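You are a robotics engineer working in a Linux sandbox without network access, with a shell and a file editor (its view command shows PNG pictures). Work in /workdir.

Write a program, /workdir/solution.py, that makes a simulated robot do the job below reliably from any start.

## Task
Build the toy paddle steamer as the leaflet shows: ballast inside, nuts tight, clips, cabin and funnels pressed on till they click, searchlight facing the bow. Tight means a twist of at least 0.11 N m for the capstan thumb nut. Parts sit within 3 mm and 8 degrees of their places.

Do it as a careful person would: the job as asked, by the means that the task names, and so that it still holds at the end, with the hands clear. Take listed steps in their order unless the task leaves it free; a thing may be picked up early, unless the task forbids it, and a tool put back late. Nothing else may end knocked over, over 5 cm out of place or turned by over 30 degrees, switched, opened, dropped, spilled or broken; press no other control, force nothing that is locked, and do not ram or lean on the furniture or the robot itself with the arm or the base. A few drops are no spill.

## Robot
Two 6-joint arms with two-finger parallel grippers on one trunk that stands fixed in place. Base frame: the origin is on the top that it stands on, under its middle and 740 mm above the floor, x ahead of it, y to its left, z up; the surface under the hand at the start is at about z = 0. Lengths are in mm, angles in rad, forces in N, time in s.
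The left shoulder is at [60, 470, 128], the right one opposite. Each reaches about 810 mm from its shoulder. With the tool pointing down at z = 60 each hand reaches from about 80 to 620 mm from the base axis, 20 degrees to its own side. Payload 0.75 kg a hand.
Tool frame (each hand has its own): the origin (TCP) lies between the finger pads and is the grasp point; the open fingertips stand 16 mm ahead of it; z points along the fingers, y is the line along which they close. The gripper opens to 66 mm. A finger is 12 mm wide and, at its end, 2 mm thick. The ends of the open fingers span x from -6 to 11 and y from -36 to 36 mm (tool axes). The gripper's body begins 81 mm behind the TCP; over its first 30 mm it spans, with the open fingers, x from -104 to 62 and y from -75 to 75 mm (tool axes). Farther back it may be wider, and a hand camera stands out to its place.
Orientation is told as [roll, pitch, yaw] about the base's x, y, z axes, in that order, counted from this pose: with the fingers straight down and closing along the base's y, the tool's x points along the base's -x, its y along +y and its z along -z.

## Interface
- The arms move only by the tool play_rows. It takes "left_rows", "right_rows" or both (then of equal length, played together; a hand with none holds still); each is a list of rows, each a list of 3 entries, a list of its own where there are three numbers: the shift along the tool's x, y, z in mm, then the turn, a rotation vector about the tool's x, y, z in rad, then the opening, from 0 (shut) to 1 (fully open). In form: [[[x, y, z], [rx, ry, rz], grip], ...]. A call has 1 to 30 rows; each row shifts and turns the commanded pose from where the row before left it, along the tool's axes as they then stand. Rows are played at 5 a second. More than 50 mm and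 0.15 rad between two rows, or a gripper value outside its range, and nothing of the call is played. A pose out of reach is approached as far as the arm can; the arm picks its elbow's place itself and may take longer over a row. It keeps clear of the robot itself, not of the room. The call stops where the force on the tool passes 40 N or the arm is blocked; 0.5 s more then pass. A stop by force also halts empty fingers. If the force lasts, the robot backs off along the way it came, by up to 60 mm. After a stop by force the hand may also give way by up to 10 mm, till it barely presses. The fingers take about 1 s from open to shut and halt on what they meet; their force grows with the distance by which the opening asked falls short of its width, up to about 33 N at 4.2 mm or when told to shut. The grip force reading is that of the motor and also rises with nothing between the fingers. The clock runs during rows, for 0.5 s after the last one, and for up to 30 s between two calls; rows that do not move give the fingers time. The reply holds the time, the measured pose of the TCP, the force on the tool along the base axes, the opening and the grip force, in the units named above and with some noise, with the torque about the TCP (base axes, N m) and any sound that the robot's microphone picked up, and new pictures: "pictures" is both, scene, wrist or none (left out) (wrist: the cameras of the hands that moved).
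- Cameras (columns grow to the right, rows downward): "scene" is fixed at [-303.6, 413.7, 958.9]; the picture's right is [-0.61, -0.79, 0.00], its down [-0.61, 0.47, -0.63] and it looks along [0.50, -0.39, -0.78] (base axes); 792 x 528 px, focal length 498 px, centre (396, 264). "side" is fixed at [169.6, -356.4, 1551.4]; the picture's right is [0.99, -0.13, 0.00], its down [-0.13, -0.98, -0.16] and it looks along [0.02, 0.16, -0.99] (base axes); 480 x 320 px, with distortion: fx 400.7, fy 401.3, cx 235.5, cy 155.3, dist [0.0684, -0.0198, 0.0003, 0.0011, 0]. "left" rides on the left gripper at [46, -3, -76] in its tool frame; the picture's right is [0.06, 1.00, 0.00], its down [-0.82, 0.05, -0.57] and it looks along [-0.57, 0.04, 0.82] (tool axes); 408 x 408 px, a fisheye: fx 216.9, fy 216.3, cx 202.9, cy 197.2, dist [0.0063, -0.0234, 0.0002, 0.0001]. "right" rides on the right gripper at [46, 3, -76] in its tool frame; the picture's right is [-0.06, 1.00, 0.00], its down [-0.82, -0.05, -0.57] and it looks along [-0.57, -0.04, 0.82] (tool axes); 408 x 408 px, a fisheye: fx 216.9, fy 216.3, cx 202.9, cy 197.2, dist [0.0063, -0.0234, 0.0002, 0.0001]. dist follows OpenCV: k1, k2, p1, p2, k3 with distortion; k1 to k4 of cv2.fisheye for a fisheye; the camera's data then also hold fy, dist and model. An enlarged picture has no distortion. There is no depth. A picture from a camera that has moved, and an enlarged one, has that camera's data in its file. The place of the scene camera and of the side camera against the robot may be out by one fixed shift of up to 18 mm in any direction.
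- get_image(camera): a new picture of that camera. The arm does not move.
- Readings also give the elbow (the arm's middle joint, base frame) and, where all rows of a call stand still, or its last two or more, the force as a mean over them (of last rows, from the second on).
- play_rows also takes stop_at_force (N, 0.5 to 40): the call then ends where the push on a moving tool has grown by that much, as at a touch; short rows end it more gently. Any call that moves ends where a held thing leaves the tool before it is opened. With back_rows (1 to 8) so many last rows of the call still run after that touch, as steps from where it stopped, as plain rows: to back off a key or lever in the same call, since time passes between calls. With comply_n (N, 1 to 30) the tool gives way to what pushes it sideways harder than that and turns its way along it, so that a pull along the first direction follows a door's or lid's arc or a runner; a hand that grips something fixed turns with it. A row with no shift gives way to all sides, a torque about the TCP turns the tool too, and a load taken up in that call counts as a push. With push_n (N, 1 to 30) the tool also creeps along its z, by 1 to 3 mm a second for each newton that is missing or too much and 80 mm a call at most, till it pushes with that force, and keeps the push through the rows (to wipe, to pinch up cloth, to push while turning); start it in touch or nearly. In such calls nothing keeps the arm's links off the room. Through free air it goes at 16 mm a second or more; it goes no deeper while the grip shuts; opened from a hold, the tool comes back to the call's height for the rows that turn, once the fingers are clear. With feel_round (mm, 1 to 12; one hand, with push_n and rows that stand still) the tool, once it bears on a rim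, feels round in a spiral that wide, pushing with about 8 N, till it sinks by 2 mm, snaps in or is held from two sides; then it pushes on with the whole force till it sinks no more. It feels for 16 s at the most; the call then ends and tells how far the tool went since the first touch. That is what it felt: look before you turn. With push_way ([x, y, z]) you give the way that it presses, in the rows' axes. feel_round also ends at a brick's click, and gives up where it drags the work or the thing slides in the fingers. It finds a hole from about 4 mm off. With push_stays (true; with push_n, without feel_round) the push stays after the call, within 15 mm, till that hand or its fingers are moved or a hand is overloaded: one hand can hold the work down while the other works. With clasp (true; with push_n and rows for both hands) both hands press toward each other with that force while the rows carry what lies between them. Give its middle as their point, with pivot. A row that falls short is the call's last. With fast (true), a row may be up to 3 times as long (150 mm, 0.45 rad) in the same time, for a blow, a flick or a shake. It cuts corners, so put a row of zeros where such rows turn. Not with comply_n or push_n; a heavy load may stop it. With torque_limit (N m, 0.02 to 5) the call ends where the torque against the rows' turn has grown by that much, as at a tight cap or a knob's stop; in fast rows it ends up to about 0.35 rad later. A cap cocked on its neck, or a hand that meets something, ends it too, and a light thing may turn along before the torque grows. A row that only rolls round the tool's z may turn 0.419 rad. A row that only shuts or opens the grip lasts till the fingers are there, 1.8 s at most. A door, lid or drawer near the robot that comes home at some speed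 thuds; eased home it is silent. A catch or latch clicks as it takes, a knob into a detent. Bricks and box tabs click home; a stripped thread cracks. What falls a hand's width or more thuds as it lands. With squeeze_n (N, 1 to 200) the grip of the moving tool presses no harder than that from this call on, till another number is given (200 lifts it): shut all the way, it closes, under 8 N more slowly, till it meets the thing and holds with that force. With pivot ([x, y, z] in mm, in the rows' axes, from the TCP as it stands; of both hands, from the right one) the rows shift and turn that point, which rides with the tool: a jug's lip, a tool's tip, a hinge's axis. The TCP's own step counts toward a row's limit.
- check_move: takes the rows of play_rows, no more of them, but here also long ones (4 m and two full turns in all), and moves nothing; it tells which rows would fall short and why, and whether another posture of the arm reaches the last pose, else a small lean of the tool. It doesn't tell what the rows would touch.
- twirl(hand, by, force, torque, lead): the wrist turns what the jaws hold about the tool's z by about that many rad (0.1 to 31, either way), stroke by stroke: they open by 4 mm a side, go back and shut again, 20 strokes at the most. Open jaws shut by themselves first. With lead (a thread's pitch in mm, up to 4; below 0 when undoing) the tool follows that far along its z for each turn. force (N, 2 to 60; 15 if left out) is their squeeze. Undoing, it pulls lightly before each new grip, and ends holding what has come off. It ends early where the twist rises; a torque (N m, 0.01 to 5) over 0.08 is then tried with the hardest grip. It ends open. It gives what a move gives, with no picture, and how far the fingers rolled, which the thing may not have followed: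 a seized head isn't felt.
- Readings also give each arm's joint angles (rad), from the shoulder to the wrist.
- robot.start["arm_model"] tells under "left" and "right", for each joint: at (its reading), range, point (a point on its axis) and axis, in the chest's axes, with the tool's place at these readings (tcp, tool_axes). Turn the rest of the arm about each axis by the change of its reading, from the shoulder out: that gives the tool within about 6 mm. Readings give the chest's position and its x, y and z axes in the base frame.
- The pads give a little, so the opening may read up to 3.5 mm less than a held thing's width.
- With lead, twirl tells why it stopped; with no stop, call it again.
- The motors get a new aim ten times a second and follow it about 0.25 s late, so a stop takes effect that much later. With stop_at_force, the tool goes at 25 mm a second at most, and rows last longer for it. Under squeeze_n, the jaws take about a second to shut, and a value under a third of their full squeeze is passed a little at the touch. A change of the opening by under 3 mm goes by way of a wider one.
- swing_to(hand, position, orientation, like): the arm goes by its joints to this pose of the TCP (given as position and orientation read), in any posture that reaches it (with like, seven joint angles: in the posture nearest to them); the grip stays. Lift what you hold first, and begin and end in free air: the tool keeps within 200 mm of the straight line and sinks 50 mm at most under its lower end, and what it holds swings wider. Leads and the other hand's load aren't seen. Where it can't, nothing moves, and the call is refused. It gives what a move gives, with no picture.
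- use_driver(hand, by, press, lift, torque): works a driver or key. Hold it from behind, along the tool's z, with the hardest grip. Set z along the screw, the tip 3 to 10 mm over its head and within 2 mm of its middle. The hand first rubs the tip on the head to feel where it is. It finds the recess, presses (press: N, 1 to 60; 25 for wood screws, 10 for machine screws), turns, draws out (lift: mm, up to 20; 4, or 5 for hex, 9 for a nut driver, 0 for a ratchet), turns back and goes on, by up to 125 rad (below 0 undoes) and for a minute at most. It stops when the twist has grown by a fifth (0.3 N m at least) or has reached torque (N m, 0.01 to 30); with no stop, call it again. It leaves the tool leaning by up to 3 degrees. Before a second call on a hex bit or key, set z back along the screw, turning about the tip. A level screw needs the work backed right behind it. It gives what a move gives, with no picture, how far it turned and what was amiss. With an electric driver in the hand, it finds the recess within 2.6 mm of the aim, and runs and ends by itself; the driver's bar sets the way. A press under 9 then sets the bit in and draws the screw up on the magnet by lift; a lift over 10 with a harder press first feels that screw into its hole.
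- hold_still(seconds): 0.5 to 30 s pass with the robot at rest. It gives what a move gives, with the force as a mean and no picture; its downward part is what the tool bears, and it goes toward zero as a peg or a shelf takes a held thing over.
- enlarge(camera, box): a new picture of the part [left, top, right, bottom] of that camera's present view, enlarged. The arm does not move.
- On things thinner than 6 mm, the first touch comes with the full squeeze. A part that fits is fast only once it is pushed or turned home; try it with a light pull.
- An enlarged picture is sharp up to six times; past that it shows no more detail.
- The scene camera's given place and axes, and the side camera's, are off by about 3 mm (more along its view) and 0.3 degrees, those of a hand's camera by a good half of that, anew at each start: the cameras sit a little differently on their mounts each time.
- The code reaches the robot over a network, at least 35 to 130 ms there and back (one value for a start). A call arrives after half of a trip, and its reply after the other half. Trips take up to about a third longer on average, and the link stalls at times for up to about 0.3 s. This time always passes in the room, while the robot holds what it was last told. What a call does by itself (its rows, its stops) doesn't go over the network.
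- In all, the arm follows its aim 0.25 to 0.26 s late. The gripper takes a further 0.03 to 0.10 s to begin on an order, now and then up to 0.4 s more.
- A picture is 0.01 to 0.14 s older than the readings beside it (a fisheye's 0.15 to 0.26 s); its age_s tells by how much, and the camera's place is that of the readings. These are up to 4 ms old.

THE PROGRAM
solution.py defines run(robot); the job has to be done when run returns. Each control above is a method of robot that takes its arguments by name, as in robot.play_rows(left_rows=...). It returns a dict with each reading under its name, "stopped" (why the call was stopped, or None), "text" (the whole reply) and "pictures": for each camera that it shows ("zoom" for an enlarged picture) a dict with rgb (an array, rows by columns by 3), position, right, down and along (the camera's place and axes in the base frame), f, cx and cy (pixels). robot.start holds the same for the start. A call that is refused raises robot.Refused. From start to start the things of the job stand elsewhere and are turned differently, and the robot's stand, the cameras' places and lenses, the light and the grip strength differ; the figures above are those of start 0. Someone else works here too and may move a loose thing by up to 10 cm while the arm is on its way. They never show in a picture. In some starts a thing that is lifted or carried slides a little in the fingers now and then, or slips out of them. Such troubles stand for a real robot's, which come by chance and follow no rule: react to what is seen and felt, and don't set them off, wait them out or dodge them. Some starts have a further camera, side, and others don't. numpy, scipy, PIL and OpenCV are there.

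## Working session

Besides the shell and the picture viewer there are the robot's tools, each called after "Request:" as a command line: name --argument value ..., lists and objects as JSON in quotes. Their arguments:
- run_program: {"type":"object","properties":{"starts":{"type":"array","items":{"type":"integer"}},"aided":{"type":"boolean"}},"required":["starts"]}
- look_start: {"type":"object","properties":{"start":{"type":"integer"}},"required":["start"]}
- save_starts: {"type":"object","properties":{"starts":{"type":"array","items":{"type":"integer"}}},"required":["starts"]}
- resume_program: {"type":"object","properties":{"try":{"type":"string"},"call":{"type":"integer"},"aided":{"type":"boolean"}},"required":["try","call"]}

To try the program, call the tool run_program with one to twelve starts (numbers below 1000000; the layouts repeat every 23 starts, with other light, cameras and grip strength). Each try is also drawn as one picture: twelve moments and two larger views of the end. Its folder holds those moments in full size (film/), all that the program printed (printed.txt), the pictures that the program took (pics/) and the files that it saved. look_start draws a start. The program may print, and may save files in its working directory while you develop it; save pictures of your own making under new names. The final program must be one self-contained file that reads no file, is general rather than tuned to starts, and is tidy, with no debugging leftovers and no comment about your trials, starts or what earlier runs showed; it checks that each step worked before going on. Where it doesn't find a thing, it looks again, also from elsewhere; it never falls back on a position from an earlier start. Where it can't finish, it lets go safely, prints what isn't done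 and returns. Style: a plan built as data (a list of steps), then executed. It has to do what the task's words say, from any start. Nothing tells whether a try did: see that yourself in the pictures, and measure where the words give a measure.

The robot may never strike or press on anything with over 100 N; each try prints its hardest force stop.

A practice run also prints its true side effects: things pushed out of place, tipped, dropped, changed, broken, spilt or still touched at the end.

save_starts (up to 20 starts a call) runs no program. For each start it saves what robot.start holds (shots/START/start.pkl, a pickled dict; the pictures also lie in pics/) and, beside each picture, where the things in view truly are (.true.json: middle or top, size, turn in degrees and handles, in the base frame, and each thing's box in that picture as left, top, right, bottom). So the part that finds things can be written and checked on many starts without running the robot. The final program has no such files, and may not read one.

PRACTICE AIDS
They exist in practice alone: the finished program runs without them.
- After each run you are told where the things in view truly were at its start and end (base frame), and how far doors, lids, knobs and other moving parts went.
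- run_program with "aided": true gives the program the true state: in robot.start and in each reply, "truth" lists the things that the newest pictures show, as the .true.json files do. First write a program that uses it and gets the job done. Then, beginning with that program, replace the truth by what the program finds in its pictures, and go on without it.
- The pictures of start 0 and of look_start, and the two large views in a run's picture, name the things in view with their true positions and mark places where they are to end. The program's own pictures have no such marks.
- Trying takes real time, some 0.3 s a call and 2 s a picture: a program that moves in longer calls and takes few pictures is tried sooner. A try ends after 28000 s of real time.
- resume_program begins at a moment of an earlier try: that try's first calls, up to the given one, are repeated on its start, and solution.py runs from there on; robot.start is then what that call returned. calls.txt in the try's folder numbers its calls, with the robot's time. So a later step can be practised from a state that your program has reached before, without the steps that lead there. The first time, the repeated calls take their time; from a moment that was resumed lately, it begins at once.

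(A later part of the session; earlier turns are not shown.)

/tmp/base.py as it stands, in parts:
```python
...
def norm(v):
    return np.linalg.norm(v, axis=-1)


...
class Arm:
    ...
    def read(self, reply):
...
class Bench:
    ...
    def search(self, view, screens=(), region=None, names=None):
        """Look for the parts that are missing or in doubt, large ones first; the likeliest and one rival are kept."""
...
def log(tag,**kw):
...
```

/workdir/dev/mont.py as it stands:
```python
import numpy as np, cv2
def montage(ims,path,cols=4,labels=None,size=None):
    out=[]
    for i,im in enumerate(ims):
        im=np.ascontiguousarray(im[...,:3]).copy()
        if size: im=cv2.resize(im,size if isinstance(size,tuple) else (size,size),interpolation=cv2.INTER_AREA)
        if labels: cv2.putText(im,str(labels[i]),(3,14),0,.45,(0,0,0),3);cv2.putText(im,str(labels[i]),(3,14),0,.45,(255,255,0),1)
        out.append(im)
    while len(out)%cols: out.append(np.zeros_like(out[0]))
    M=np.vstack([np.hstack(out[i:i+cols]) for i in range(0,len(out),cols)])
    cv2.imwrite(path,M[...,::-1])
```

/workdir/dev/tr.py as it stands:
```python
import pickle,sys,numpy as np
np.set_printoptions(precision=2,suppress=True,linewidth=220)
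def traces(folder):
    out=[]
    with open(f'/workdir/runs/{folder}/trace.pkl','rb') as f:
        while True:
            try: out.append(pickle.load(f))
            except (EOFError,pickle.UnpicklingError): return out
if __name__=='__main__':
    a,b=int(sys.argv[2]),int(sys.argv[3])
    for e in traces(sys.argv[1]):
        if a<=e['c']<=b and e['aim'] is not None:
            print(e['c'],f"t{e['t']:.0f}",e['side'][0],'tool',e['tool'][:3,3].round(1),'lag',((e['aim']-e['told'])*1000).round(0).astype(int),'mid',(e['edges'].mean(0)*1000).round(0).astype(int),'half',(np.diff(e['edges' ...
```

```bash
cd /workdir && awk '/== step 10/,/#321/' runs/031_start87/log.txt | cut -c1-180 | grep -v " held \| boat \| mouth " ; python3 dev/tr.py 031_start87 806 830 | cut -c1-200; awk '/== step 17/,/== step 18/' runs/031_start82/log.txt | cut -c1-180 | grep -v " held \| boat \| mouth "
```

```text
== step 10 port funnel call 757 t 1157 cpu 44
#281 t1157 c757 plan name=funnel cost=0.5 lean=-10.0 yaw=45.0 side=right at=[395.01,-213.6,3.25] relay=None
#282 t1165 c760 locate name=funnel score=0.85 moved=[4.54,1.57,0.22,0.01,-0.0,0.0]
#283 t1169 c763 close name=funnel score=0.84 moved=[-0.2,-0.06,0.5,-0.0,0.0,-0.05]
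#284 t1177 c768 grip name=funnel width=16.6 miss=[-0.42,-0.19,0.02,0.01,0.0,0.0] shift=[-0.2,0.0,-0.1,0.0,0.0,-0.0]
#290 t1187 c776 trim tries=0 miss=[0.0,-0.22,0.0,-0.12,0.39,-0.16] above=6.0
#292 t1189 c778 dip name=funnel miss=[-0.28,-0.67,-10.03,-1.46,0.76,0.75] slid=0.22
#293 t1189 c778 ease left=1.97 astray=0.67 force=[-6.5,-8.81,-2.52]
#294 t1192 c779 ease left=1.59 astray=0.3 force=[-1.69,-1.47,2.63]
   TEXT heard: snap play_rows 780
#295 t1193 c780 ease left=0.53 astray=0.54 force=[-8.6,-10.84,1.21]
#296 t1195 c781 press newtons=8 left=0.49 force=[-6.29,-8.53,-2.94] heard=snap
#298 t1202 c787 seat name=funnel support=0.9 paint=0.75 across=0.22 along=-1.14 turn=[0.25,-0.76,-2.76]
== step 11 starboard funnel call 787 t 1202 cpu 47
#299 t1202 c787 plan name=funnel cost=0.51 lean=-10.0 yaw=30.0 side=right at=[394.8,-277.71,3.4] relay=None
#300 t1206 c789 locate name=funnel score=0.83 moved=[5.02,1.79,-0.22,0.01,-0.01,0.0]
#301 t1210 c792 close name=funnel score=0.84 moved=[-0.36,-0.18,0.62,0.0,0.0,-0.05]
#302 t1218 c797 grip name=funnel width=16.5 miss=[-0.3,-0.2,-1.27,0.01,0.0,0.0] shift=[-0.08,0.18,-0.1,0.0,0.0,0.0]
#308 t1243 c814 trim tries=9 miss=[0.19,0.62,0.0,0.25,0.2,-0.24] above=6.07
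#310 t1246 c816 dip name=funnel miss=[0.34,0.19,-11.02,-1.3,0.61,0.19] slid=0.38
#311 t1246 c816 ease left=0.98 astray=-0.34 force=[0.07,-0.15,3.89]
#312 t1248 c817 ease left=0.08 astray=-0.2 force=[-4.65,-7.62,3.57]
#313 t1250 c818 ease left=0.08 astray=-0.2 force=[-2.5,-4.04,8.32]
#314 t1251 c819 ease left=0.08 astray=-0.3 force=[-4.4,-7.18,7.73]
#315 t1255 c821 press newtons=8 left=0.06 force=[-2.24,-3.49,17.15] heard=
#316 t1260 c823 press newtons=12 left=0.06 force=[-2.28,-3.47,19.04] heard=
   TEXT heard: pop play_rows 825
#318 t1270 c830 seat name=funnel support=0.92 paint=0.93 across=0.2 along=-0.17 turn=[-0.04,-0.32,-0.92]
   TEXT heard: snap play_rows 844
#320 t1297 c845 again name=cabin newtons=9 cost=0.01 miss=[0.32,0.76,0.68] force=[-5.41,9.36,2.13] sprung=1
806 t1232 r tool [345.4 -18.8 153.3] lag [ -3   4 -13   5   5  -9] mid [ -3   3 -16   9   3  -9] half [ 3 18  9  1  3  2] F [3 4 2] M [-0.11, 0.15, 0.0] w 16.5 30.6
807 t1233 r tool [346.2 -20.5 153.1] lag [ -4   3 -12  10   0  -8] mid [ -3   3 -16   7   3  -8] half [ 3 18  9  2  3  1] F [-4 -6 -2] M [0.2, -0.07, -0.05] w 16.5 31.3
808 t1235 r tool [345.3 -20.2 153.2] lag [ -3   4 -13   9  -3  -8] mid [ -3   3 -16  12   0  -8] half [ 3 18  9  2  1  1] F [ 0 -1  0] M [-0.18, 0.04, -0.03] w 16.5 31.0
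809 t1236 r tool [345.4 -20.  153.3] lag [ -3   4 -12   7  -5  -9] mid [ -3   3 -16   8  -1  -8] half [ 3 18  9  0  2  1] F [-4 -7 -3] M [-0.09, -0.01, -0.02] w 16.5 30.4
810 t1238 r tool [346.6 -18.1 153.3] lag [ -4   2 -10   7   2 -10] mid [ -3   3 -16   8  -3  -8] half [ 3 18  9  1  2  1] F [1 2 1] M [-0.14, 0.14, -0.01] w 16.5 31.3
811 t1239 r tool [346.2 -19.1 153.2] lag [ -3   2 -11   4   6 -10] mid [ -3   3 -16   8   4  -9] half [ 3 18  9  1  2  1] F [-1 -1  0] M [0.09, -0.08, 0.02] w 16.5 30.6
812 t1240 r tool [346.2 -19.2 153.2] lag [ -3   3 -11   3   7 -10] mid [ -3   3 -16   5   4  -9] half [ 3 18  9  1  2  1] F [-1 -1 -1] M [0.09, -0.02, 0.0] w 16.5 31.0
813 t1242 r tool [346.8 -20.7 153.3] lag [ -3   2 -10   8   2  -6] mid [ -3   3 -16   4   6 -10] half [ 3 18  9  1  2  1] F [-4 -7 -3] M [0.24, -0.07, -0.02] w 16.5 30.9
814 t1243 r tool [346.1 -20.1 153.7] lag [-3  1 -7 10 -5 -2] mid [ -3   3 -16   9   1  -5] half [ 3 18  9  1  2  1] F [-4 -6 -2] M [-0.07, -0.06, -0.03] w 16.5 30.7
815 t1246 r tool [347.1 -18.1 136.9] lag [-3 18 -6 11  0 -3] mid [ -3   3 -16   9  -2  -4] half [ 3 18  9  1  3  2] F [0 0 4] M [-0.15, 0.1, 0.01] w 16.5 31.3
817 t1248 r tool [347.4 -18.2 136. ] lag [-3 22 -7 10  1 -2] mid [ -3   3 -16   9  -2  -4] half [ 3 18  9  1  3  2] F [-5 -8  4] M [0.21, -0.12, 0.02] w 16.5 30.5
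818 t1250 r tool [347.4 -18.2 136. ] lag [-3 25 -7 10  0 -2] mid [ -3   3 -16   9  -2  -4] half [ 3 18  9  1  3  2] F [-2 -4  8] M [0.0, 0.05, 0.02] w 16.5 31.2
819 t1251 r tool [347.4 -18.1 136. ] lag [-3 28 -6 10  0 -2] mid [ -3   3 -16   9  -2  -4] half [ 3 18  9  1  3  2] F [-4 -7  8] M [0.28, -0.13, 0.0] w 16.5 31.2
820 t1253 r tool [347.5 -18.  135.9] lag [-4 29 -4 12 -3 -5] mid [ -3   3 -16   9  -2  -4] half [ 3 18  9  1  3  2] F [-6 -9  7] M [0.16, -0.06, 0.04] w 16.5 31.3
821 t1255 r tool [347.6 -18.  135.9] lag [-3 38  0 12 -2 -3] mid [ -3   3 -16   9  -2  -4] half [ 3 18  9  1  3  2] F [-2 -3 17] M [-0.12, 0.16, 0.0] w 16.5 31.4
822 t1258 r tool [347.7 -17.8 135.9] lag [-3 37  1 11 -3 -5] mid [ -3   3 -16   9  -2  -4] half [ 3 18  9  1  3  2] F [-3 -5 15] M [-0.01, 0.03, -0.02] w 16.5 31.2
823 t1260 r tool [347.8 -17.8 135.9] lag [-3 50  0 14  2 -3] mid [ -3   3 -16   9  -2  -4] half [ 3 18  9  1  3  2] F [-2 -3 19] M [-0.04, 0.03, -0.02] w 16.5 30.8
824 t1263 r tool [347.8 -18.  135.3] lag [ -3  49   1  12   1 -10] mid [ -3   3 -16   9  -2  -4] half [ 3 18  9  1  3  2] F [-3 -5 16] M [0.07, 0.05, -0.01] w 16.7 31.6
825 t1265 r tool [348.2 -17.  137.5] lag [-3  1 -6  8 -7 -3] mid [ -3   3 -16   9  -2  -4] half [ 3 18  9  1  3  2] F [-4 -7 -3] M [0.04, 0.02, -0.03] w 16.7 31.1
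826 t1267 r tool [348.1 -17.1 137.4] lag [-4  1 -7  8 -7 -3] mid [ -3   3 -16   9  -2  -4] half [ 3 18  9  1  3  2] F [ 0 -1  0] M [0.05, 0.05, 0.01] w 28.4 0.0
827 t1269 r tool [348.7 -16.  186.6] lag [ -4  16 -20  11   3  -5] mid [ -3   3 -16   9  -2  -4] half [ 3 18  9  1  3  2] F [ -7 -12  -4] M [0.17, -0.08, 0.04] w 28.4 0.0
828 t1270 r tool [348.9 -15.7 186.8] lag [ -4  15 -17  12   2  -6] mid [ -3   0 -11  10   0  -3] half [ 3 16  9  2  3  2] F [ -7 -11  -5] M [0.14, -0.05, 0.01] w 65.6 0.0
== step 17 searchlight call 931 t 1431 cpu 57
#378 t1431 c931 plan name=searchlight cost=4.83 lean=30.0 yaw=270.0 side=right at=[540.5,-391.08,-3.17] relay=None
#379 t1439 c934 locate name=searchlight score=0.95 moved=[-0.49,0.31,2.26,0.01,0.01,-0.0]
#380 t1444 c938 close name=searchlight score=0.99 moved=[-0.03,0.18,0.19,0.01,0.0,-0.0]
#381 t1450 c942 grip name=searchlight width=20.0 miss=[0.74,0.41,0.28,0.01,-0.0,-0.0] shift=[0.6,0.99,1.58,-0.01,-0.0,-0.0]
#387 t1470 c954 trim tries=3 miss=[-0.15,0.12,0.0,0.24,-0.58,-0.01] above=4.84
   TEXT heard: snap play_rows 955
#389 t1472 c956 dip name=searchlight miss=[-0.81,0.93,-8.51,-0.94,0.92,0.26] slid=0.07
#391 t1479 c962 seat name=searchlight support=0.97 paint=0.89 across=0.94 along=-1.11 turn=[0.02,-2.6,-0.54]
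== step 18 basket call 962 t 1479 cpu 58
```

```bash
cd /workdir && python3 - <<'E'
import glob,re,collections
tot=collections.Counter();odd=[];n=0
for f in sorted(glob.glob('runs/02[4-9]_start*/log.txt')+glob.glob('runs/031_start*/log.txt')):
    L=open(f).read().splitlines();step=None;ev=[]
    if not any(l.startswith('== step 20') for l in L): continue
    n+=1
    for l in L:
        if l.startswith('== step'): step=' '.join(l.split()[3:-6])
        if 'TEXT' in l and 'heard: ' in l:
            for w in re.findall(r'snap|pop|thud|crack|click|\w+',l.split('heard: ')[1].split(' play_rows')[0].split(' get_image')[0].split(' enlarge')[0]): ev.append((step,w))
        if l.startswith('#') and l.split()[3]=='again': ev.append((step,'A:'+l.split()[4][5:8]))
    for s,w in ev: tot[(s,w)]+=1
    d=sum(w=='snap' for s,w in ev)-sum(w=='pop' for s,w in ev)-5
    if d: odd.append((f[5:-8],d,' '.join(f"{s.replace('starboard ','s').replace('port ','p')[:5]}:{w}" for s,w in ev)))
print(n,'runs');print({k:v for k,v in tot.items() if not k[1].startswith('A:')})
for o in odd: print(*o)
E
```

```text
62 runs
{('port clip', 'snap'): 68, ('starboard clip', 'snap'): 67, ('cabin', 'snap'): 62, ('port funnel', 'snap'): 72, ('starboard funnel', 'snap'): 74, ('roof', 'pop'): 10, ('roof', 'snap'): 8, ('starboard funnel', 'pop'): 13, ('port crown', 'pop'): 20, ('port crown', 'snap'): 20, ('starboard crown', 'pop'): 9, ('starboard crown', 'snap'): 9, ('port funnel', 'pop'): 10, ('port clip', 'pop'): 6, ('searchlight', 'pop'): 4, ('searchlight', 'snap'): 5, ('starboard clip', 'pop'): 5, ('bow nut', 'pop'): 1, ('bow nut', 'snap'): 1}
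025_start39 -2 pclip:snap sclip:snap cabin:snap pfunn:snap sfunn:snap pcrow:pop pcrow:snap pcrow:A:cab roof:pop roof:pop roof:A:cab roof:snap roof:pop roof:A:fun roof:A:fun roof:A:cli roof:A:cli roof:snap roof:A:cab roof:pop roof:A:cab roof:snap roof:pop roof:A:fun roof:A:fun roof:A:cli roof:A:cli roof:snap roof:pop roof:A:cab roof:snap roof:pop roof:A:cab roof:pop roof:A:fun roof:A:fun roof:A:cli roof:A:cli roof:snap roof:pop roof:A:cab roof:snap
031_start82 1 pclip:snap sclip:snap cabin:snap pfunn:snap sfunn:snap searc:snap
031_start87 -1 pclip:snap sclip:snap cabin:snap pfunn:snap sfunn:pop sfunn:snap sfunn:A:cab sfunn:pop sfunn:A:fun sfunn:A:fun sfunn:A:cli sfunn:A:cli sfunn:snap sfunn:A:cab sfunn:A:cab sfunn:pop sfunn:A:fun sfunn:A:fun sfunn:A:cli sfunn:A:cli sfunn:snap sfunn:A:cab
```

```bash
cd /workdir && python3 - <<'E'
import glob,re,numpy as np
for f in sorted(glob.glob('runs/02[4-9]_start*/log.txt')+glob.glob('runs/031_start*/log.txt')):
    L=open(f).read().splitlines();last=None;miss=None;out=[]
    for l in L:
        if not l.startswith('#'): continue
        w=l.split()
        if w[3]=='plan':
            name=re.search(r'name=(.*?) cost',l).group(1);p=np.array(eval(re.search(r'at=(\[.*?\])',l).group(1)))
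            if miss is not None and miss[0]==name: out.append(f"{name[:6]}:{miss[2]}>{np.linalg.norm((p-miss[1])[:2]):.0f}")
            miss=None;last=(name,p)
        if w[3] in('locate','close'): sc=re.search(r'score=(\S+)',l).group(1)
        if w[3]=='trouble' and 'Missing' in l and last: miss=(*last,sc)
    if out: print(f[5:-8],' '.join(out[:5]))
E
```

```text
024_start19 search:0.89>9 search:0.85>3 search:0.9>1 search:0.9>0 search:0.9>1
024_start26 search:0.03>83
024_start28 nut:0.08>51
024_start29 clip:0.18>60 clip:0.43>7
024_start30 clip:0.11>415 clip:0.2>5
024_start33 clip:0.2>409 clip:0.3>212
025_start24 clip:0.04>54
025_start33 mast:0.01>990
025_start38 crown:0.05>51
025_start39 crown:0.02>81
026_start20 funnel:0.37>65
026_start21 nut:0.92>408
026_start22 clip:0.04>98
026_start42 ballas:0.32>38 ballas:0.59>232 ballas:0.48>0 ballas:0.47>470 ballas:0.44>167
026_start48 funnel:0.44>4
026_start49 nut:0.03>88
026_start50 wheelh:0.32>8
026_start59 crown:0.06>81
026_start62 clip:0.02>84 search:0.89>1 search:0.9>0 search:0.89>0
028_start43 nut:0.06>97
028_start44 nut:0.03>407
028_start56 nut:0.05>59
028_start63 nut:0.03>87
028_start65 pennan:0.04>79
029_start55 nut:0.03>112
029_start60 paddle:0.05>85 mast:0.42>7
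029_start64 paddle:0.05>97
029_start66 nut:0.03>55
029_start69 clip:0.04>228
031_start87 clip:0.02>82
031_start88 ballas:0.3>79
031_start91 nut:0.03>528 nut:0.32>3 nut:0.31>4 nut:0.34>261
031_start95 crown:0.06>72
```

```bash
cd /workdir && cat dev/lg.py | head -40; cat dev/lib.py | head -20; grep -n " locate name=nut score=0.3" runs/031_start91/log.txt | cut -c1-80; python3 dev/lg.py 031_start91 292 417 294 w=1500 >/dev/null
```

```text
exec(open('/workdir/dev/lib.py').read())
def entries(folder):
    out=[]
    with open(f'/workdir/runs/{folder}/log.pkl','rb') as f:
        while True:
            try: out.append(pickle.load(f))
            except (EOFError,pickle.UnpicklingError): return out
def view_of(kw):
    v=View.__new__(View);d=dict(kw['view']);v.rgb=cv2.imdecode(d.pop('jpg'),1)[...,::-1].copy();v.fingers=list(zip(FINGERS,d.pop('fingerT')));v.__dict__.update(d);v.cache={};return v
def picture(tag,kw,size=None,lines=True):
    v=view_of(kw);k=size/v.size[0]
    im=cv2.resize(v.rgb,None,fx=k,fy=k,interpolation=cv2.INTER_CUBIC if k>1 else cv2.INTER_AREA)
    if not lines: return im
    bodies=[]
    if 'things' in kw: bodies=[(MESHES[n],T) for n,T,s in kw['things']]
    elif 'T' in kw: bodies=[(MESHES[kw.get('name','hull')],kw['T'])]
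    held=[(MESHES[kw['hname']],kw['held'])] if 'held' in kw else []
    for b in bodies:
        try: draw(v,[b],v.fingers+held+[x for x in bodies if x is not b and x[0] not in (MESHES['hull tray'],MESHES['fittings tray'])],k,im,count=500)
        except Exception as e: pass
    for b in held: draw(v,[b],v.fingers,k,im,col=(255,0,255),count=500)
    if 'things' in kw and tag in('scene','inspect'):
        for n,T,s in kw['things']:
            u=v.project(T[:3,3])*k
            if np.all(np.abs(u)<5000): cv2.putText(im,f'{n} {s:.2f}',(int(u[0])+8,int(u[1])+18),0,.45,(255,255,0),1,cv2.LINE_AA)
    return im
if __name__=='__main__' and len(sys.argv)>2 and sys.argv[0].endswith('lg.py'):
    # lg.py folder n1 n2 ... | folder:n ...
    n=sum(a.isdigit() for a in sys.argv[1:]);ims=[];folder=None;cache={};lines=True;W=1600
    for a in sys.argv[1:]:
        if a=='raw': lines=False;continue
        if a.startswith('w='): W=int(a[2:]);continue
        if '_start' in a: folder=a;continue
        if folder not in cache: cache[folder]=entries(folder)
        cols=min(n,{4:2 if W<1300 else 4,5:3,6:3,9:3}.get(n,4));a=max(i for i in range(int(a)+1) if 'view' in cache[folder][i][1]);tag,kw=cache[folder][a];im=picture(tag,kw,min(W//cols,1600 if tag=='scene' else 800),lines=lines)
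        cv2.putText(im,f'{folder[:3]}/{folder[9:]} #{a} {tag}',(5,15),0,.5,(255,255,255),1,cv2.LINE_AA);ims.append(im)
    h,w=ims[0].shape[:2]
    ims=[cv2.resize(i,(w,h),interpolation=cv2.INTER_AREA) for i in ims];ims+=[ims[0]*0]*(-len(ims)%cols)
    cv2.imwrite('/workdir/pics/m.png',np.vstack([np.hstack(ims[i:i+cols]) for i in range(0,len(ims),cols)])[...,::-1])
def pic(path):
import sys,pickle,json,glob,os
sys.path.insert(0,'/workdir/dev')
for _f in sorted(glob.glob('/workdir/src/*.py')): exec(compile(open(_f).read(),_f,'exec'))
from mont import montage
log=trace=lambda *a,**k:None
np.set_printoptions(precision=2,suppress=True,linewidth=170)
def loadpic(path):
    d=json.load(open(path.replace('.png','.json')));d['rgb']=cv2.imread(path)[...,::-1].copy();return View(d)
def draw(view,bodies,screens=(),k=1,im=None,col=(0,255,0),count=900):
    if im is None: im=cv2.resize(np.ascontiguousarray(view.rgb),None,fx=k,fy=k,interpolation=cv2.INTER_CUBIC)
    o=Outline(view,bodies,screens,count)
    for u,v in (o.pixels+.5)*k-.5:
        u=int(round(u));v=int(round(v))
        if 0<=v<im.shape[0] and 0<=u<im.shape[1]: im[v,u]=col
    return im
def ortho(view,T,x0,x1,y0,y1,z,res=.25,grid=10):
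    X,Y=np.meshgrid(np.arange(x0,x1,res),np.arange(y1,y0,-res))
    uv=view.project(apply(T,np.stack([X,Y,np.full_like(X,z)],-1))).astype(np.float32)
    im=cv2.remap(np.ascontiguousarray(view.rgb),uv[...,0],uv[...,1],cv2.INTER_CUBIC)
    if grid:
306:#292 t1201 c737 locate name=nut score=0.32 moved=[-0.47,0.57,0.28,0.0,0.03,0
387:#373 t1587 c953 locate name=nut score=0.31 moved=[5.53,-6.89,-0.41,0.0,0.03,
431:#417 t1811 c1073 locate name=nut score=0.34 moved=[2.89,-3.26,0.59,0.01,0.0,
```

View /workdir/pics/m.png

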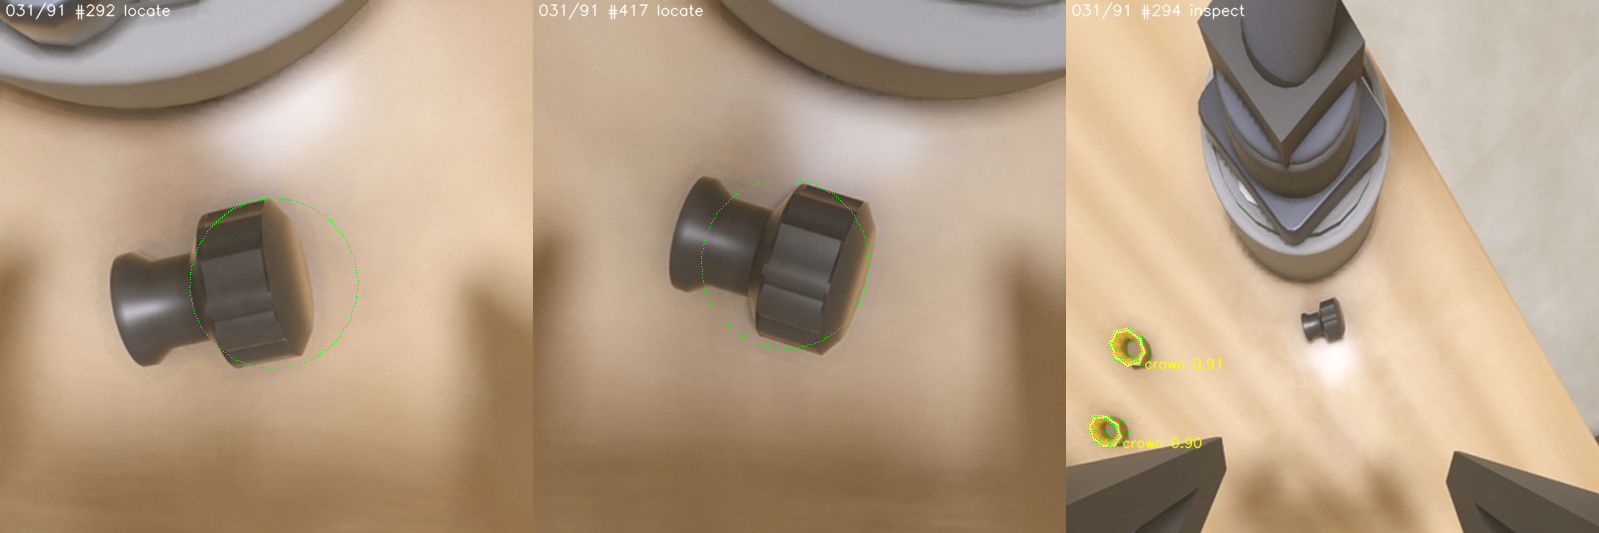

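```bash
cd /workdir && wc -l src/*.py && ls runs | tail -5 && ls bak | tail -3
```

```text
   211 src/a_geometry.py
   187 src/b_models.py
   379 src/c_vision.py
   351 src/d_arm.py
   121 src/e_search.py
   274 src/f_bench.py
    64 src/g_survey.py
   343 src/h_job.py
   577 src/i_build.py
    48 src/j_plan.py
  2555 total
031_start95
031_start96
032_start91
033_start91
034_start91
src_028.tgz
src_029.tgz
src_031.tgz
```

```bash
cd /workdir && cat src/b_models.py src/e_search.py
```

```text
# ---------------------------------------------------------------- the kit (mm; z up from the foot, x to the bow)

def boat_outline(stern, shoulder, bow, half):
    a = np.linspace(-PI / 2, PI / 2, 21)
    return np.r_[np.c_[shoulder + (bow - shoulder) * np.cos(a), half * np.sin(a)], [[stern, half], [stern, -half]]]


def peg(colour, radius, low, high, x=0.0, y=0.0, n=24):
    return lathe(colour, [(radius, low), (radius, high), (0, high)], x, y, n=n)


def tube(colour, outer, inner, low, high, x=0.0, y=0.0, n=24):
    return lathe(colour, [(outer, low), (outer, high), (inner, high), (inner, low), (outer, low)], x, y, n=n)


def hull_mesh():
    outlines = boat_outline(-95.2, 79.5, 170, 55.1), boat_outline(-95.2, 78, 162, 52), rounded(134, 74, 4, 15.1)
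    top, keel, well = spoked(outlines, [15.0, 0.0])
    hull = Mesh(loft("blue", (top, 40), (well, 40)),
                *[decal("blue", rectangle(74.8, 15.6, -132.6, y), at(z=31.3)) for y in (-47, 47)],
                *[block("blue", 5.4, 13.6, 31.3, 42.6, -135.5 + x, y) for x in (-7.4, 7.4) for y in (-47, 47)],
                *[peg("steel", 2.9, 40, 57.6, x, n=12) for x in (-68.2, 98.3)],
                vague=[*[block("blue", 74.8, 15.6, 0, 31.3, -132.6, y) for y in (-47, 47)],
                       loft("blue", (keel, 0), (top, 32), (top, 40)), loft("blue", (well, 40), (well, 7), (well * 0, 7))])
    walls = [(-95, -52, -55, 55), (-52, 82, 37, 55), (-52, 82, -55, -37), (82, 125, -55, 55), (125, 150, -47, 47), (150, 170, -34, 34)]
    hull.boxes = np.r_[hull.boxes[:-2], [[(x0, y0, 0), (x1, y1, 40)] for x0, x1, y0, y1 in walls], [[(-52, -37, 0), (82, 37, 7)]]]
    return hull


def deck_mesh():
    outline = boat_outline(-127, 42.5, 127, 52.2)
    return Mesh(loft("tan", (outline, 4), (outline * 0, 4)), block("tan", 100, 46.5, 4, 15, -28.8),
                *[peg("tan", 5.5, 4, 15.8, -109, y) for y in (-35, 35)], tube("tan", 10, 6.6, 4, 21, 107),
                *[decal("any", circle(3.4, 16, x), at(z=4)) for x in (-107.2, 59.2)],
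                vague=[loft("tan", (outline * 0, 0), (outline, 0), (outline, 4))], rounding=0.4)


def windows(count, pitch, length, height, z, half_width, yaw):
    wall = at(yaw=yaw) @ pose((0, half_width, z), rot([-PI / 2, 0, 0]))
    return [decal("glass", rectangle(length, height, (k - (count - 1) / 2) * pitch), wall) for k in range(count)]


def cabin_mesh():
    return Mesh(block("white", 107.7, 54.7, 0, 34), block("white", 29.5, 29.5, 34, 42, -28),
                *[peg("white", 5.5, 34, 46, 36, y) for y in (-17, 17)],
                *[w for yaw in (0, PI) for w in windows(6, 16.85, 11.2, 13.5, 20.5, 27.35, yaw)], rounding=1.2)


def wheel_mesh():
    axle = pose((0, 0, 29), rot([-PI / 2, 0, 0]))
    rims = [lathe("red", [(22, y), (29, y), (29, y + 3), (22, y + 3), (22, y)], place=axle, n=32) for y in (-23, 20)]
    return Mesh(*rims, *[lathe(colour, [(0, -y), (r, -y), (r, y), (0, y)], place=axle)
                         for colour, r, y in (("red", 7, 37), ("steel", 4, 54))],
                vague=[lathe("red", [(0, -22), (27, -22), (27, 22), (0, 22)], place=axle)])


def crown_mesh():
    star = np.tile([1, 0.918, 0.88, 0.918], 8)[:, None] * circle(1, 32)
    return Mesh(loft("yellow", (circle(10.3, 32), 0), (circle(10.3, 32), 8.2), (12.8 * star, 13), (10.5 * star, 13),
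                     (circle(6.6, 32), 9), (circle(6.6, 32), 0), (circle(10.3, 32), 0)))


def searchlight_mesh():
    lamp = lathe(["yellow"] * 5 + ["lens"], [(0, -10.5), (4.6, -10.5), (8.6, -5.3), (8.6, 8.2), (9.6, 8.2), (9.6, 10.6), (0, 10.6)],
                 place=pose((0, 0, 21), rot([0, PI / 2, 0])))
    return Mesh(lathe("yellow", [(0, 0), (10.5, 0), (10.5, 13.4), (0, 13.4)]), lamp)


def tray_mesh(*holders):
    levels = [(302, 272, 8, 0), (302, 272, 8, 9), (292, 262, 4, 9), (292, 262, 4, 4)]
    tray = Mesh(loft("grey", *[(rounded(*size), z) for *size, z in levels], (rounded(0, 0, 0), 4)), *holders, rounding=1.5)
    rims = [[(x - a, y - b, 0), (x + a, y + b, 10)]
            for x, y, a, b in ((148, 0, 5, 136), (-148, 0, 5, 136), (0, 133, 151, 5), (0, -133, 151, 5))]
    tray.boxes = np.r_[tray.boxes[1:], rims, [[(-150, -135, 0), (150, 135, 4)]]]
    return tray


def leaflet_mesh():
    lean = pose(axes=rot([0, -60 * DEG, 0]))
    sheet = Mesh(decal("white", rectangle(305, 426, 152.5), lean))
    steps = np.linspace(0, 305, 13)[:, None] * lean[[0, 2], 0]
    sheet.boxes = np.array([[(x, -215, 0), (250, 215, z)] for x, z in zip(steps[:-1, 0], steps[1:, 1])])
    return sheet


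def finger_mesh(side):
    levels = [(-32, 26, 3, 34, -80), (-29, 30, 3, 26, -50), (-24, 28, 3, 25, -40), (-22, 21.5, 2, 23, -37),
              (-2, 10.3, -1, 2.5, 17), (4, 4, 0, 0, 17)]
    return Mesh(loft("black", *[(rectangle(x1 - x0, y1 - y0, (x0 + x1) / 2, side * (y0 + y1) / 2), z)
                                for x0, x1, y0, y1, z in levels]))


def fingertip_mesh(side):
    """The outline of a fingertip as the hand's camera sees it."""
    corners = np.array([(14.68, 21.76, -20), (8.94, -0.18, 16.74), (-1.2, -0.27, 16.74), (-14.21, 3.35, -20)])
    corners = corners[::side] * [1, side, 1]
    hub = np.tile(corners.mean(axis=0), (4, 1))
    tip = Mesh(loft("black", (corners[:, :2], corners[:, 2]), (hub[:, :2], hub[:, 2])))
    tip.sharp &= tip.source < 3
    return tip


TORUS = np.arange(13) * PI / 6 - PI / 2
SQUARE = [rectangle(36, 36), rectangle(30, 30)]
MESHES = {
    "hull": hull_mesh(),
    "deck": deck_mesh(),
    "cabin": cabin_mesh(),
    "paddle wheel": wheel_mesh(),
    "crown": crown_mesh(),
    "searchlight": searchlight_mesh(),
    "ballast": Mesh(block(["steel", "any", "steel"], 80, 30, 0, 16), rounding=1.5),
    "clip": Mesh(block("yellow", 28, 16, 12.4, 16), *[block("yellow", 3.2, 16, 0, 12.4, x) for x in (-12.4, 12.4)],
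                 rounding=0.6),
    "life ring": Mesh(lathe("orange or white", np.c_[10.2 + 3.8 * np.cos(TORUS), 3.8 + 3.8 * np.sin(TORUS)], n=32)),
    "nut": Mesh(lathe("black", [(0, 0), (8.7, 0), (8.7, 15), (12, 15), (12, 25), (6, 26.5), (0, 27)])),
    "funnel": Mesh(lathe(["black", "black", "red", "black", "black", "black", "black"],
                         [(0, 0), (9, 0), (9, 46), (9, 56), (9, 66), (5.8, 66), (5.8, 75), (0, 75)])),
    "wheelhouse": Mesh(loft("white", (SQUARE[0], 0), (SQUARE[0], 28), (SQUARE[1], 28), (SQUARE[1], 0), (SQUARE[0], 0)),
                       *[w for k in range(4) for w in windows(2, 15.5, 11, 11, 17, 18, k * PI / 2)], rounding=0.8),
    "roof": Mesh(block("red", 29, 29, 0, 6), block("red", 44, 44, 6, 11), peg("red", 7, 11, 21), rounding=1.2),
    "mast": Mesh(lathe("brown", [(0, 0), (6, 0), (6, 50), (4, 50), (4, 82), (2.5, 82), (2.5, 104), (0, 104)])),
    "basket": Mesh(lathe("green", [(4.5, 0), (13, 0), (13, 14), (11.2, 14), (11.2, 3.3), (4.5, 3.3), (4.5, 0)], n=32)),
    "pennant": Mesh(tube("red", 6, 3, 0, 17.6), prism("red", np.array([[-5.8, 2.4], [-5.8, 16.5], [-29, 9.7]]), -0.6, 0.6,
                                                       place=pose(axes=rot([PI / 2, 0, 0])))),
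    "hull tray": tray_mesh(*[block("grey", 40, 3, 4, 9, -62, y) for y in (60, 101)],
                           *[peg("grey", 2.5, 4, 12, -60, y, n=12) for y in (-18, -88)]),
    "fittings tray": tray_mesh(*[peg("grey", r, 4, z, x, y, n=16) for x, y, r, z in (
        (-35, 96, 8.5, 16), (-35, 32, 8.5, 16), (-35, -32, 7, 14), (-35, -96, 4, 14), (-105, -96, 2.5, 18),
        (-105, 96, 9, 11), (-105, 32, 9, 11), (35, -96, 10, 17))]),
    "leaflet": leaflet_mesh(),
}
POLE = Mesh(peg("black", 54, 0, 100, n=12), block("black", 170, 180, 630, 770, -115),
            lathe("black", [(28, 0), (28, 660), (0, 660)], place=pose((0, 0, 50), rot([0, -15 * DEG, 0])), n=12))
LINKS = [Mesh(peg("black", 115, -128, -100, n=12), peg("black", 85, -100, 50, n=12)), Mesh(block("black", 125, 125, -30, 330, -25)),
         Mesh(block("black", 95, 115, -30, 340)), Mesh(block("black", 190, 165, -230, -72, -18), block("black", 70, 140, -72, 20))]
FINGERS = finger_mesh(1), finger_mesh(-1)
FINGERTIPS = fingertip_mesh(1), fingertip_mesh(-1)
FINGER_LENGTH = 16.7
BOW_HOLE, CLIP_LINE = 59.2, -174.5   # along the deck
ROUND_HOLE = Mesh(tube("tan", 30, 3.55, 0, 4))
PEEPHOLE = Mesh(tube("tan", 30, 3.25, 0, 4))
FLAG = np.array([(-x, 0, 9.6 + share * (29 - x) * 0.26) for x in np.arange(8, 28, 1.0) for share in (-0.9, 0, 0.9)])
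STUD_TIP = Mesh(lathe("steel", [(2.9, -14), (2.9, -1.1), (1.85, 0), (0, 0)]))


class Kind:
    """How a kind of thing is told and gripped.

    order is that of its symmetry about z (0 if round). The jaws close over its width, along its y turned by
    each of the yaws; they touch it at the height, that deep behind the fingertips. Spare grips, as widths by
    yaw, serve only to get it out of a cramped place.
    """

    def __init__(self, paint, order, width=0.0, height=0.0, deep=5.0, yaws=(0, 180), count=1, perch=0.0, spare=()):
        self.paint, self.order, self.count, self.perch = paint, order, count, perch
        self.width, self.height, self.deep = width, height, deep
        grips = {**dict.fromkeys(yaws, width), **dict(spare)}
        self.yaws, self.widths = np.array(list(grips)) * DEG, list(grips.values())
        self.spare = np.arange(len(grips)) >= len(yaws)


ANY, SQUARELY = range(0, 360, 15), (0, 90, 180, 270)
KINDS = {
    "hull": Kind("blue", 1),
    "leaflet": Kind("white", 1),
    "hull tray": Kind("grey", 1),
    "fittings tray": Kind("grey", 1),
    "deck": Kind("tan", 1, 46.5, 10.5, 4.5),
    "cabin": Kind("white", 1, 54.7, 24, 8),
    "paddle wheel": Kind("red", 2, 46, 52, 8),
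    "funnel": Kind("red or black", 0, 18, 50, 8, ANY, count=2),
    "wheelhouse": Kind("white", 4, 36, 21, 6, SQUARELY),
    "roof": Kind("red", 4, 44, 9, 4.5, SQUARELY),
    "ballast": Kind("steel", 2, 30, 12, 5),
    "mast": Kind("brown", 0, 12, 42, 7, ANY),
    "searchlight": Kind("yellow", 1, 21, 10, 5, SQUARELY),
    "clip": Kind("yellow", 2, 28, 11, 5, (90, 270), count=2, spare={0: 16, 180: 16}),
    "crown": Kind("yellow", 8, 25, 11, 6, range(0, 360, 45), count=2),
    "nut": Kind("black", 0, 24, 20, 7, ANY, count=2),
    "basket": Kind("green", 0, 26, 9, 5, ANY),
    "life ring": Kind("orange", 0, 28, 3.8, 3.8, ANY, count=2, perch=7.0),
    "pennant": Kind("red", 1, 12, 12, 5, spare=dict.fromkeys((-35, 35, 145, 215), 12)),
}
PARTS = [name for name, kind in KINDS.items() if kind.width]


# ---------------------------------------------------------------- finding things in pictures

class Thing:
    """Something on the table at pose T. A fitted part also has its place in the boat's frame."""

    def __init__(self, name, T, score=1.0):
        self.name, self.mesh, self.T, self.score = name, MESHES[name], T, score
        self.place, self.tight = None, False

    @property
    def body(self):
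        return self.mesh, self.T

    @property
    def screen(self):
        """The body as it hides others; a tray is sunk a little, lest its floor hide what stands on it."""
        return self.mesh, lifted(self.T, -3.5 if self.name.endswith("tray") else 0)

    @property
    def middle(self):
        return apply(self.T, self.mesh.middle)

    def distance(self, points):
        """From points to the boxes round this thing; below 0 inside."""
        local = apply(inv(self.T), points)[..., None, :]
        out = np.maximum(self.mesh.boxes[:, 0] - local, local - self.mesh.boxes[:, 1])
        return (norm(np.maximum(out, 0)) + np.minimum(out.max(axis=-1), 0)).min(axis=-1)

    def overlaps(self, other):
        return any(np.mean(a.distance(apply(b.T, b.mesh.spots[:60])) < -1.5) > 0.15 for a, b in ((self, other), (other, self)))


def floor_level(point, things):
    """The height of the tray, or of the part of the boat, that is under a point."""
    levels = [0.0]
    for thing in things:
        local, (low, high) = apply(inv(thing.T), point), np.swapaxes(thing.mesh.boxes, 0, 1)
        if thing.name.endswith("tray") and np.all(np.abs(local[:2]) < (151, 136)):
            levels.append(4.0)
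        elif thing.place is not None:
            under = np.all((low[:, :2] < local[:2]) & (local[:2] < high[:, :2]), axis=1) & (high[:, 2] < local[2] + 8)
            levels.extend(thing.T[2, 3] + high[under, 2])
    return max(levels)


def turnings(name):
    """Upright attitudes of a kind of thing that look different."""
    order = KINDS[name].order
    if name in ("leaflet", "hull tray", "fittings tray"):
        return [at(yaw=a * DEG) for a in range(-20, 21, 5)]
    return [at(yaw=a * DEG) for a in np.arange(0, 360 / order, 7.5)] if order else [at()]


def places_to_try(view, name, things, screens, region):
    """Points at the height of the thing's middle round which the picture shows its paint."""
    kind, mesh = KINDS[name], MESHES[name]
    grid = TABLE.reshape(-1, 3) + mesh.middle[2] * UP
    if region is not None:
        grid = grid[norm(grid[:, :2] - region[0][:2]) < region[1]]
    grid = grid[view.shows(view.project(grid), 0)]
    if not len(grid):
        return grid
    small = view.cache.setdefault("small", view.shrunk(np.median([view.scale(p) for p in grid[::97]]) / 0.7))
    pixels, scale = small.project(grid), small.scale(np.median(grid, axis=0))
    paint = small.paint(kind.paint)
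    if kind.paint == "black":
        size = 2 * int(22 * scale) + 1
        paint = paint - cv2.morphologyEx(paint, cv2.MORPH_OPEN, np.ones((size, size)))
    if kind.paint == "tan":
        size = 2 * int(90 * scale) + 1
        paint = paint * np.minimum(3 * cv2.blur(small.paint("grey"), (size, size)), 1)
    size = 2 * int(np.ptp(mesh.points, axis=0).min() / 4 * scale) + 1
    grid = grid[sample(cv2.blur(paint, (size, size)), pixels) > 0.4]
    if kind.paint in ("white", "steel"):
        size = 2 * int(mesh.radius / 2 * scale) + 1
        grid = grid[sample(cv2.blur(sum(edge_maps(small)), (size, size)), small.project(grid)) > 0.12]
    return grid[in_sight(view, grid, screens)]


def judge(view, name, T, screens, floor, belief=firmness(8, 2, 1.5, 8)):
    """Fit a guess to the picture; the thing's score tells how well edges and paint agree."""
    mesh = MESHES[name]
    middle, grain = apply(T, mesh.middle), max(mesh.radius / 25, 0.8)
    part = view.crop(middle, mesh.radius + 4 * grain).shrunk(view.scale(middle) * grain / 2.5)
    fit = Fit([part], alone(mesh), T, belief, screens=screens, reach=(2.5 * grain, grain), count=200)
    paint, share = paint_match(part, mesh, fit.T, screens)
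    if KINDS[name].paint in ("red", "yellow", "black"):
        paint *= 1 - 0.7 * spill(part, mesh, fit.T, KINDS[name].paint)
    if name == "ballast":
        paint *= min(0.3 + spill(part, mesh, fit.T, "wood or grey" if floor else "wood"), 1.0)
    return Thing(name, fit.T, min(fit.support, fit.all_round, 1.0) * paint * min(share / 0.6, 1.0))


def hunt(view, name, things, screens=(), region=None, attitudes=None):
    """Likely poses of a kind of thing in a view, apart from the things that are known."""
    mesh, found = MESHES[name], []
    screens = list(screens) + [thing.screen for thing in things]
    seeds = places_to_try(view, name, things, screens, region)
    while len(seeds):
        reach = max(0.09 * norm(seeds[0] - view.T[:3, 3]), mesh.radius)
        near = seeds[norm(seeds - seeds[0]) < 1.6 * reach]
        middle = (near.min(axis=0) + near.max(axis=0)) / 2
        radius = np.abs(near - middle).max() + 0.3 * mesh.radius + 4
        seeds = seeds[norm(seeds - seeds[0]) >= 1.6 * reach]
        poses = []
        for A in attitudes or turnings(name):
            points = apply(A, mesh.points)
            foot = np.r_[apply(A, mesh.middle)[:2], points[:, 2].min()]
            poses.append(at(*middle[:2], floor_level(middle, things) + KINDS[name].perch) @ at(*-foot) @ A)
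        for rank in slide(view, mesh, poses, radius, peaks=8 if mesh.radius > 100 else 1 + (radius > mesh.radius), rivals=3):
            tried = [judge(view, name, T, screens, floor_level(T[:3, 3], things))
                     for score, T in rank if score > max(0.1, 0.7 * rank[0][0])]
            found += sorted(tried, key=lambda thing: -thing.score)[:1]
    kept = []
    for thing in sorted(found, key=lambda thing: -thing.score):
        if not any(norm(thing.middle - other.middle) < mesh.radius for other in kept) \
                and not any(thing.overlaps(other) for other in things if not other.name.endswith("tray")):
            kept.append(thing)
    return kept
```

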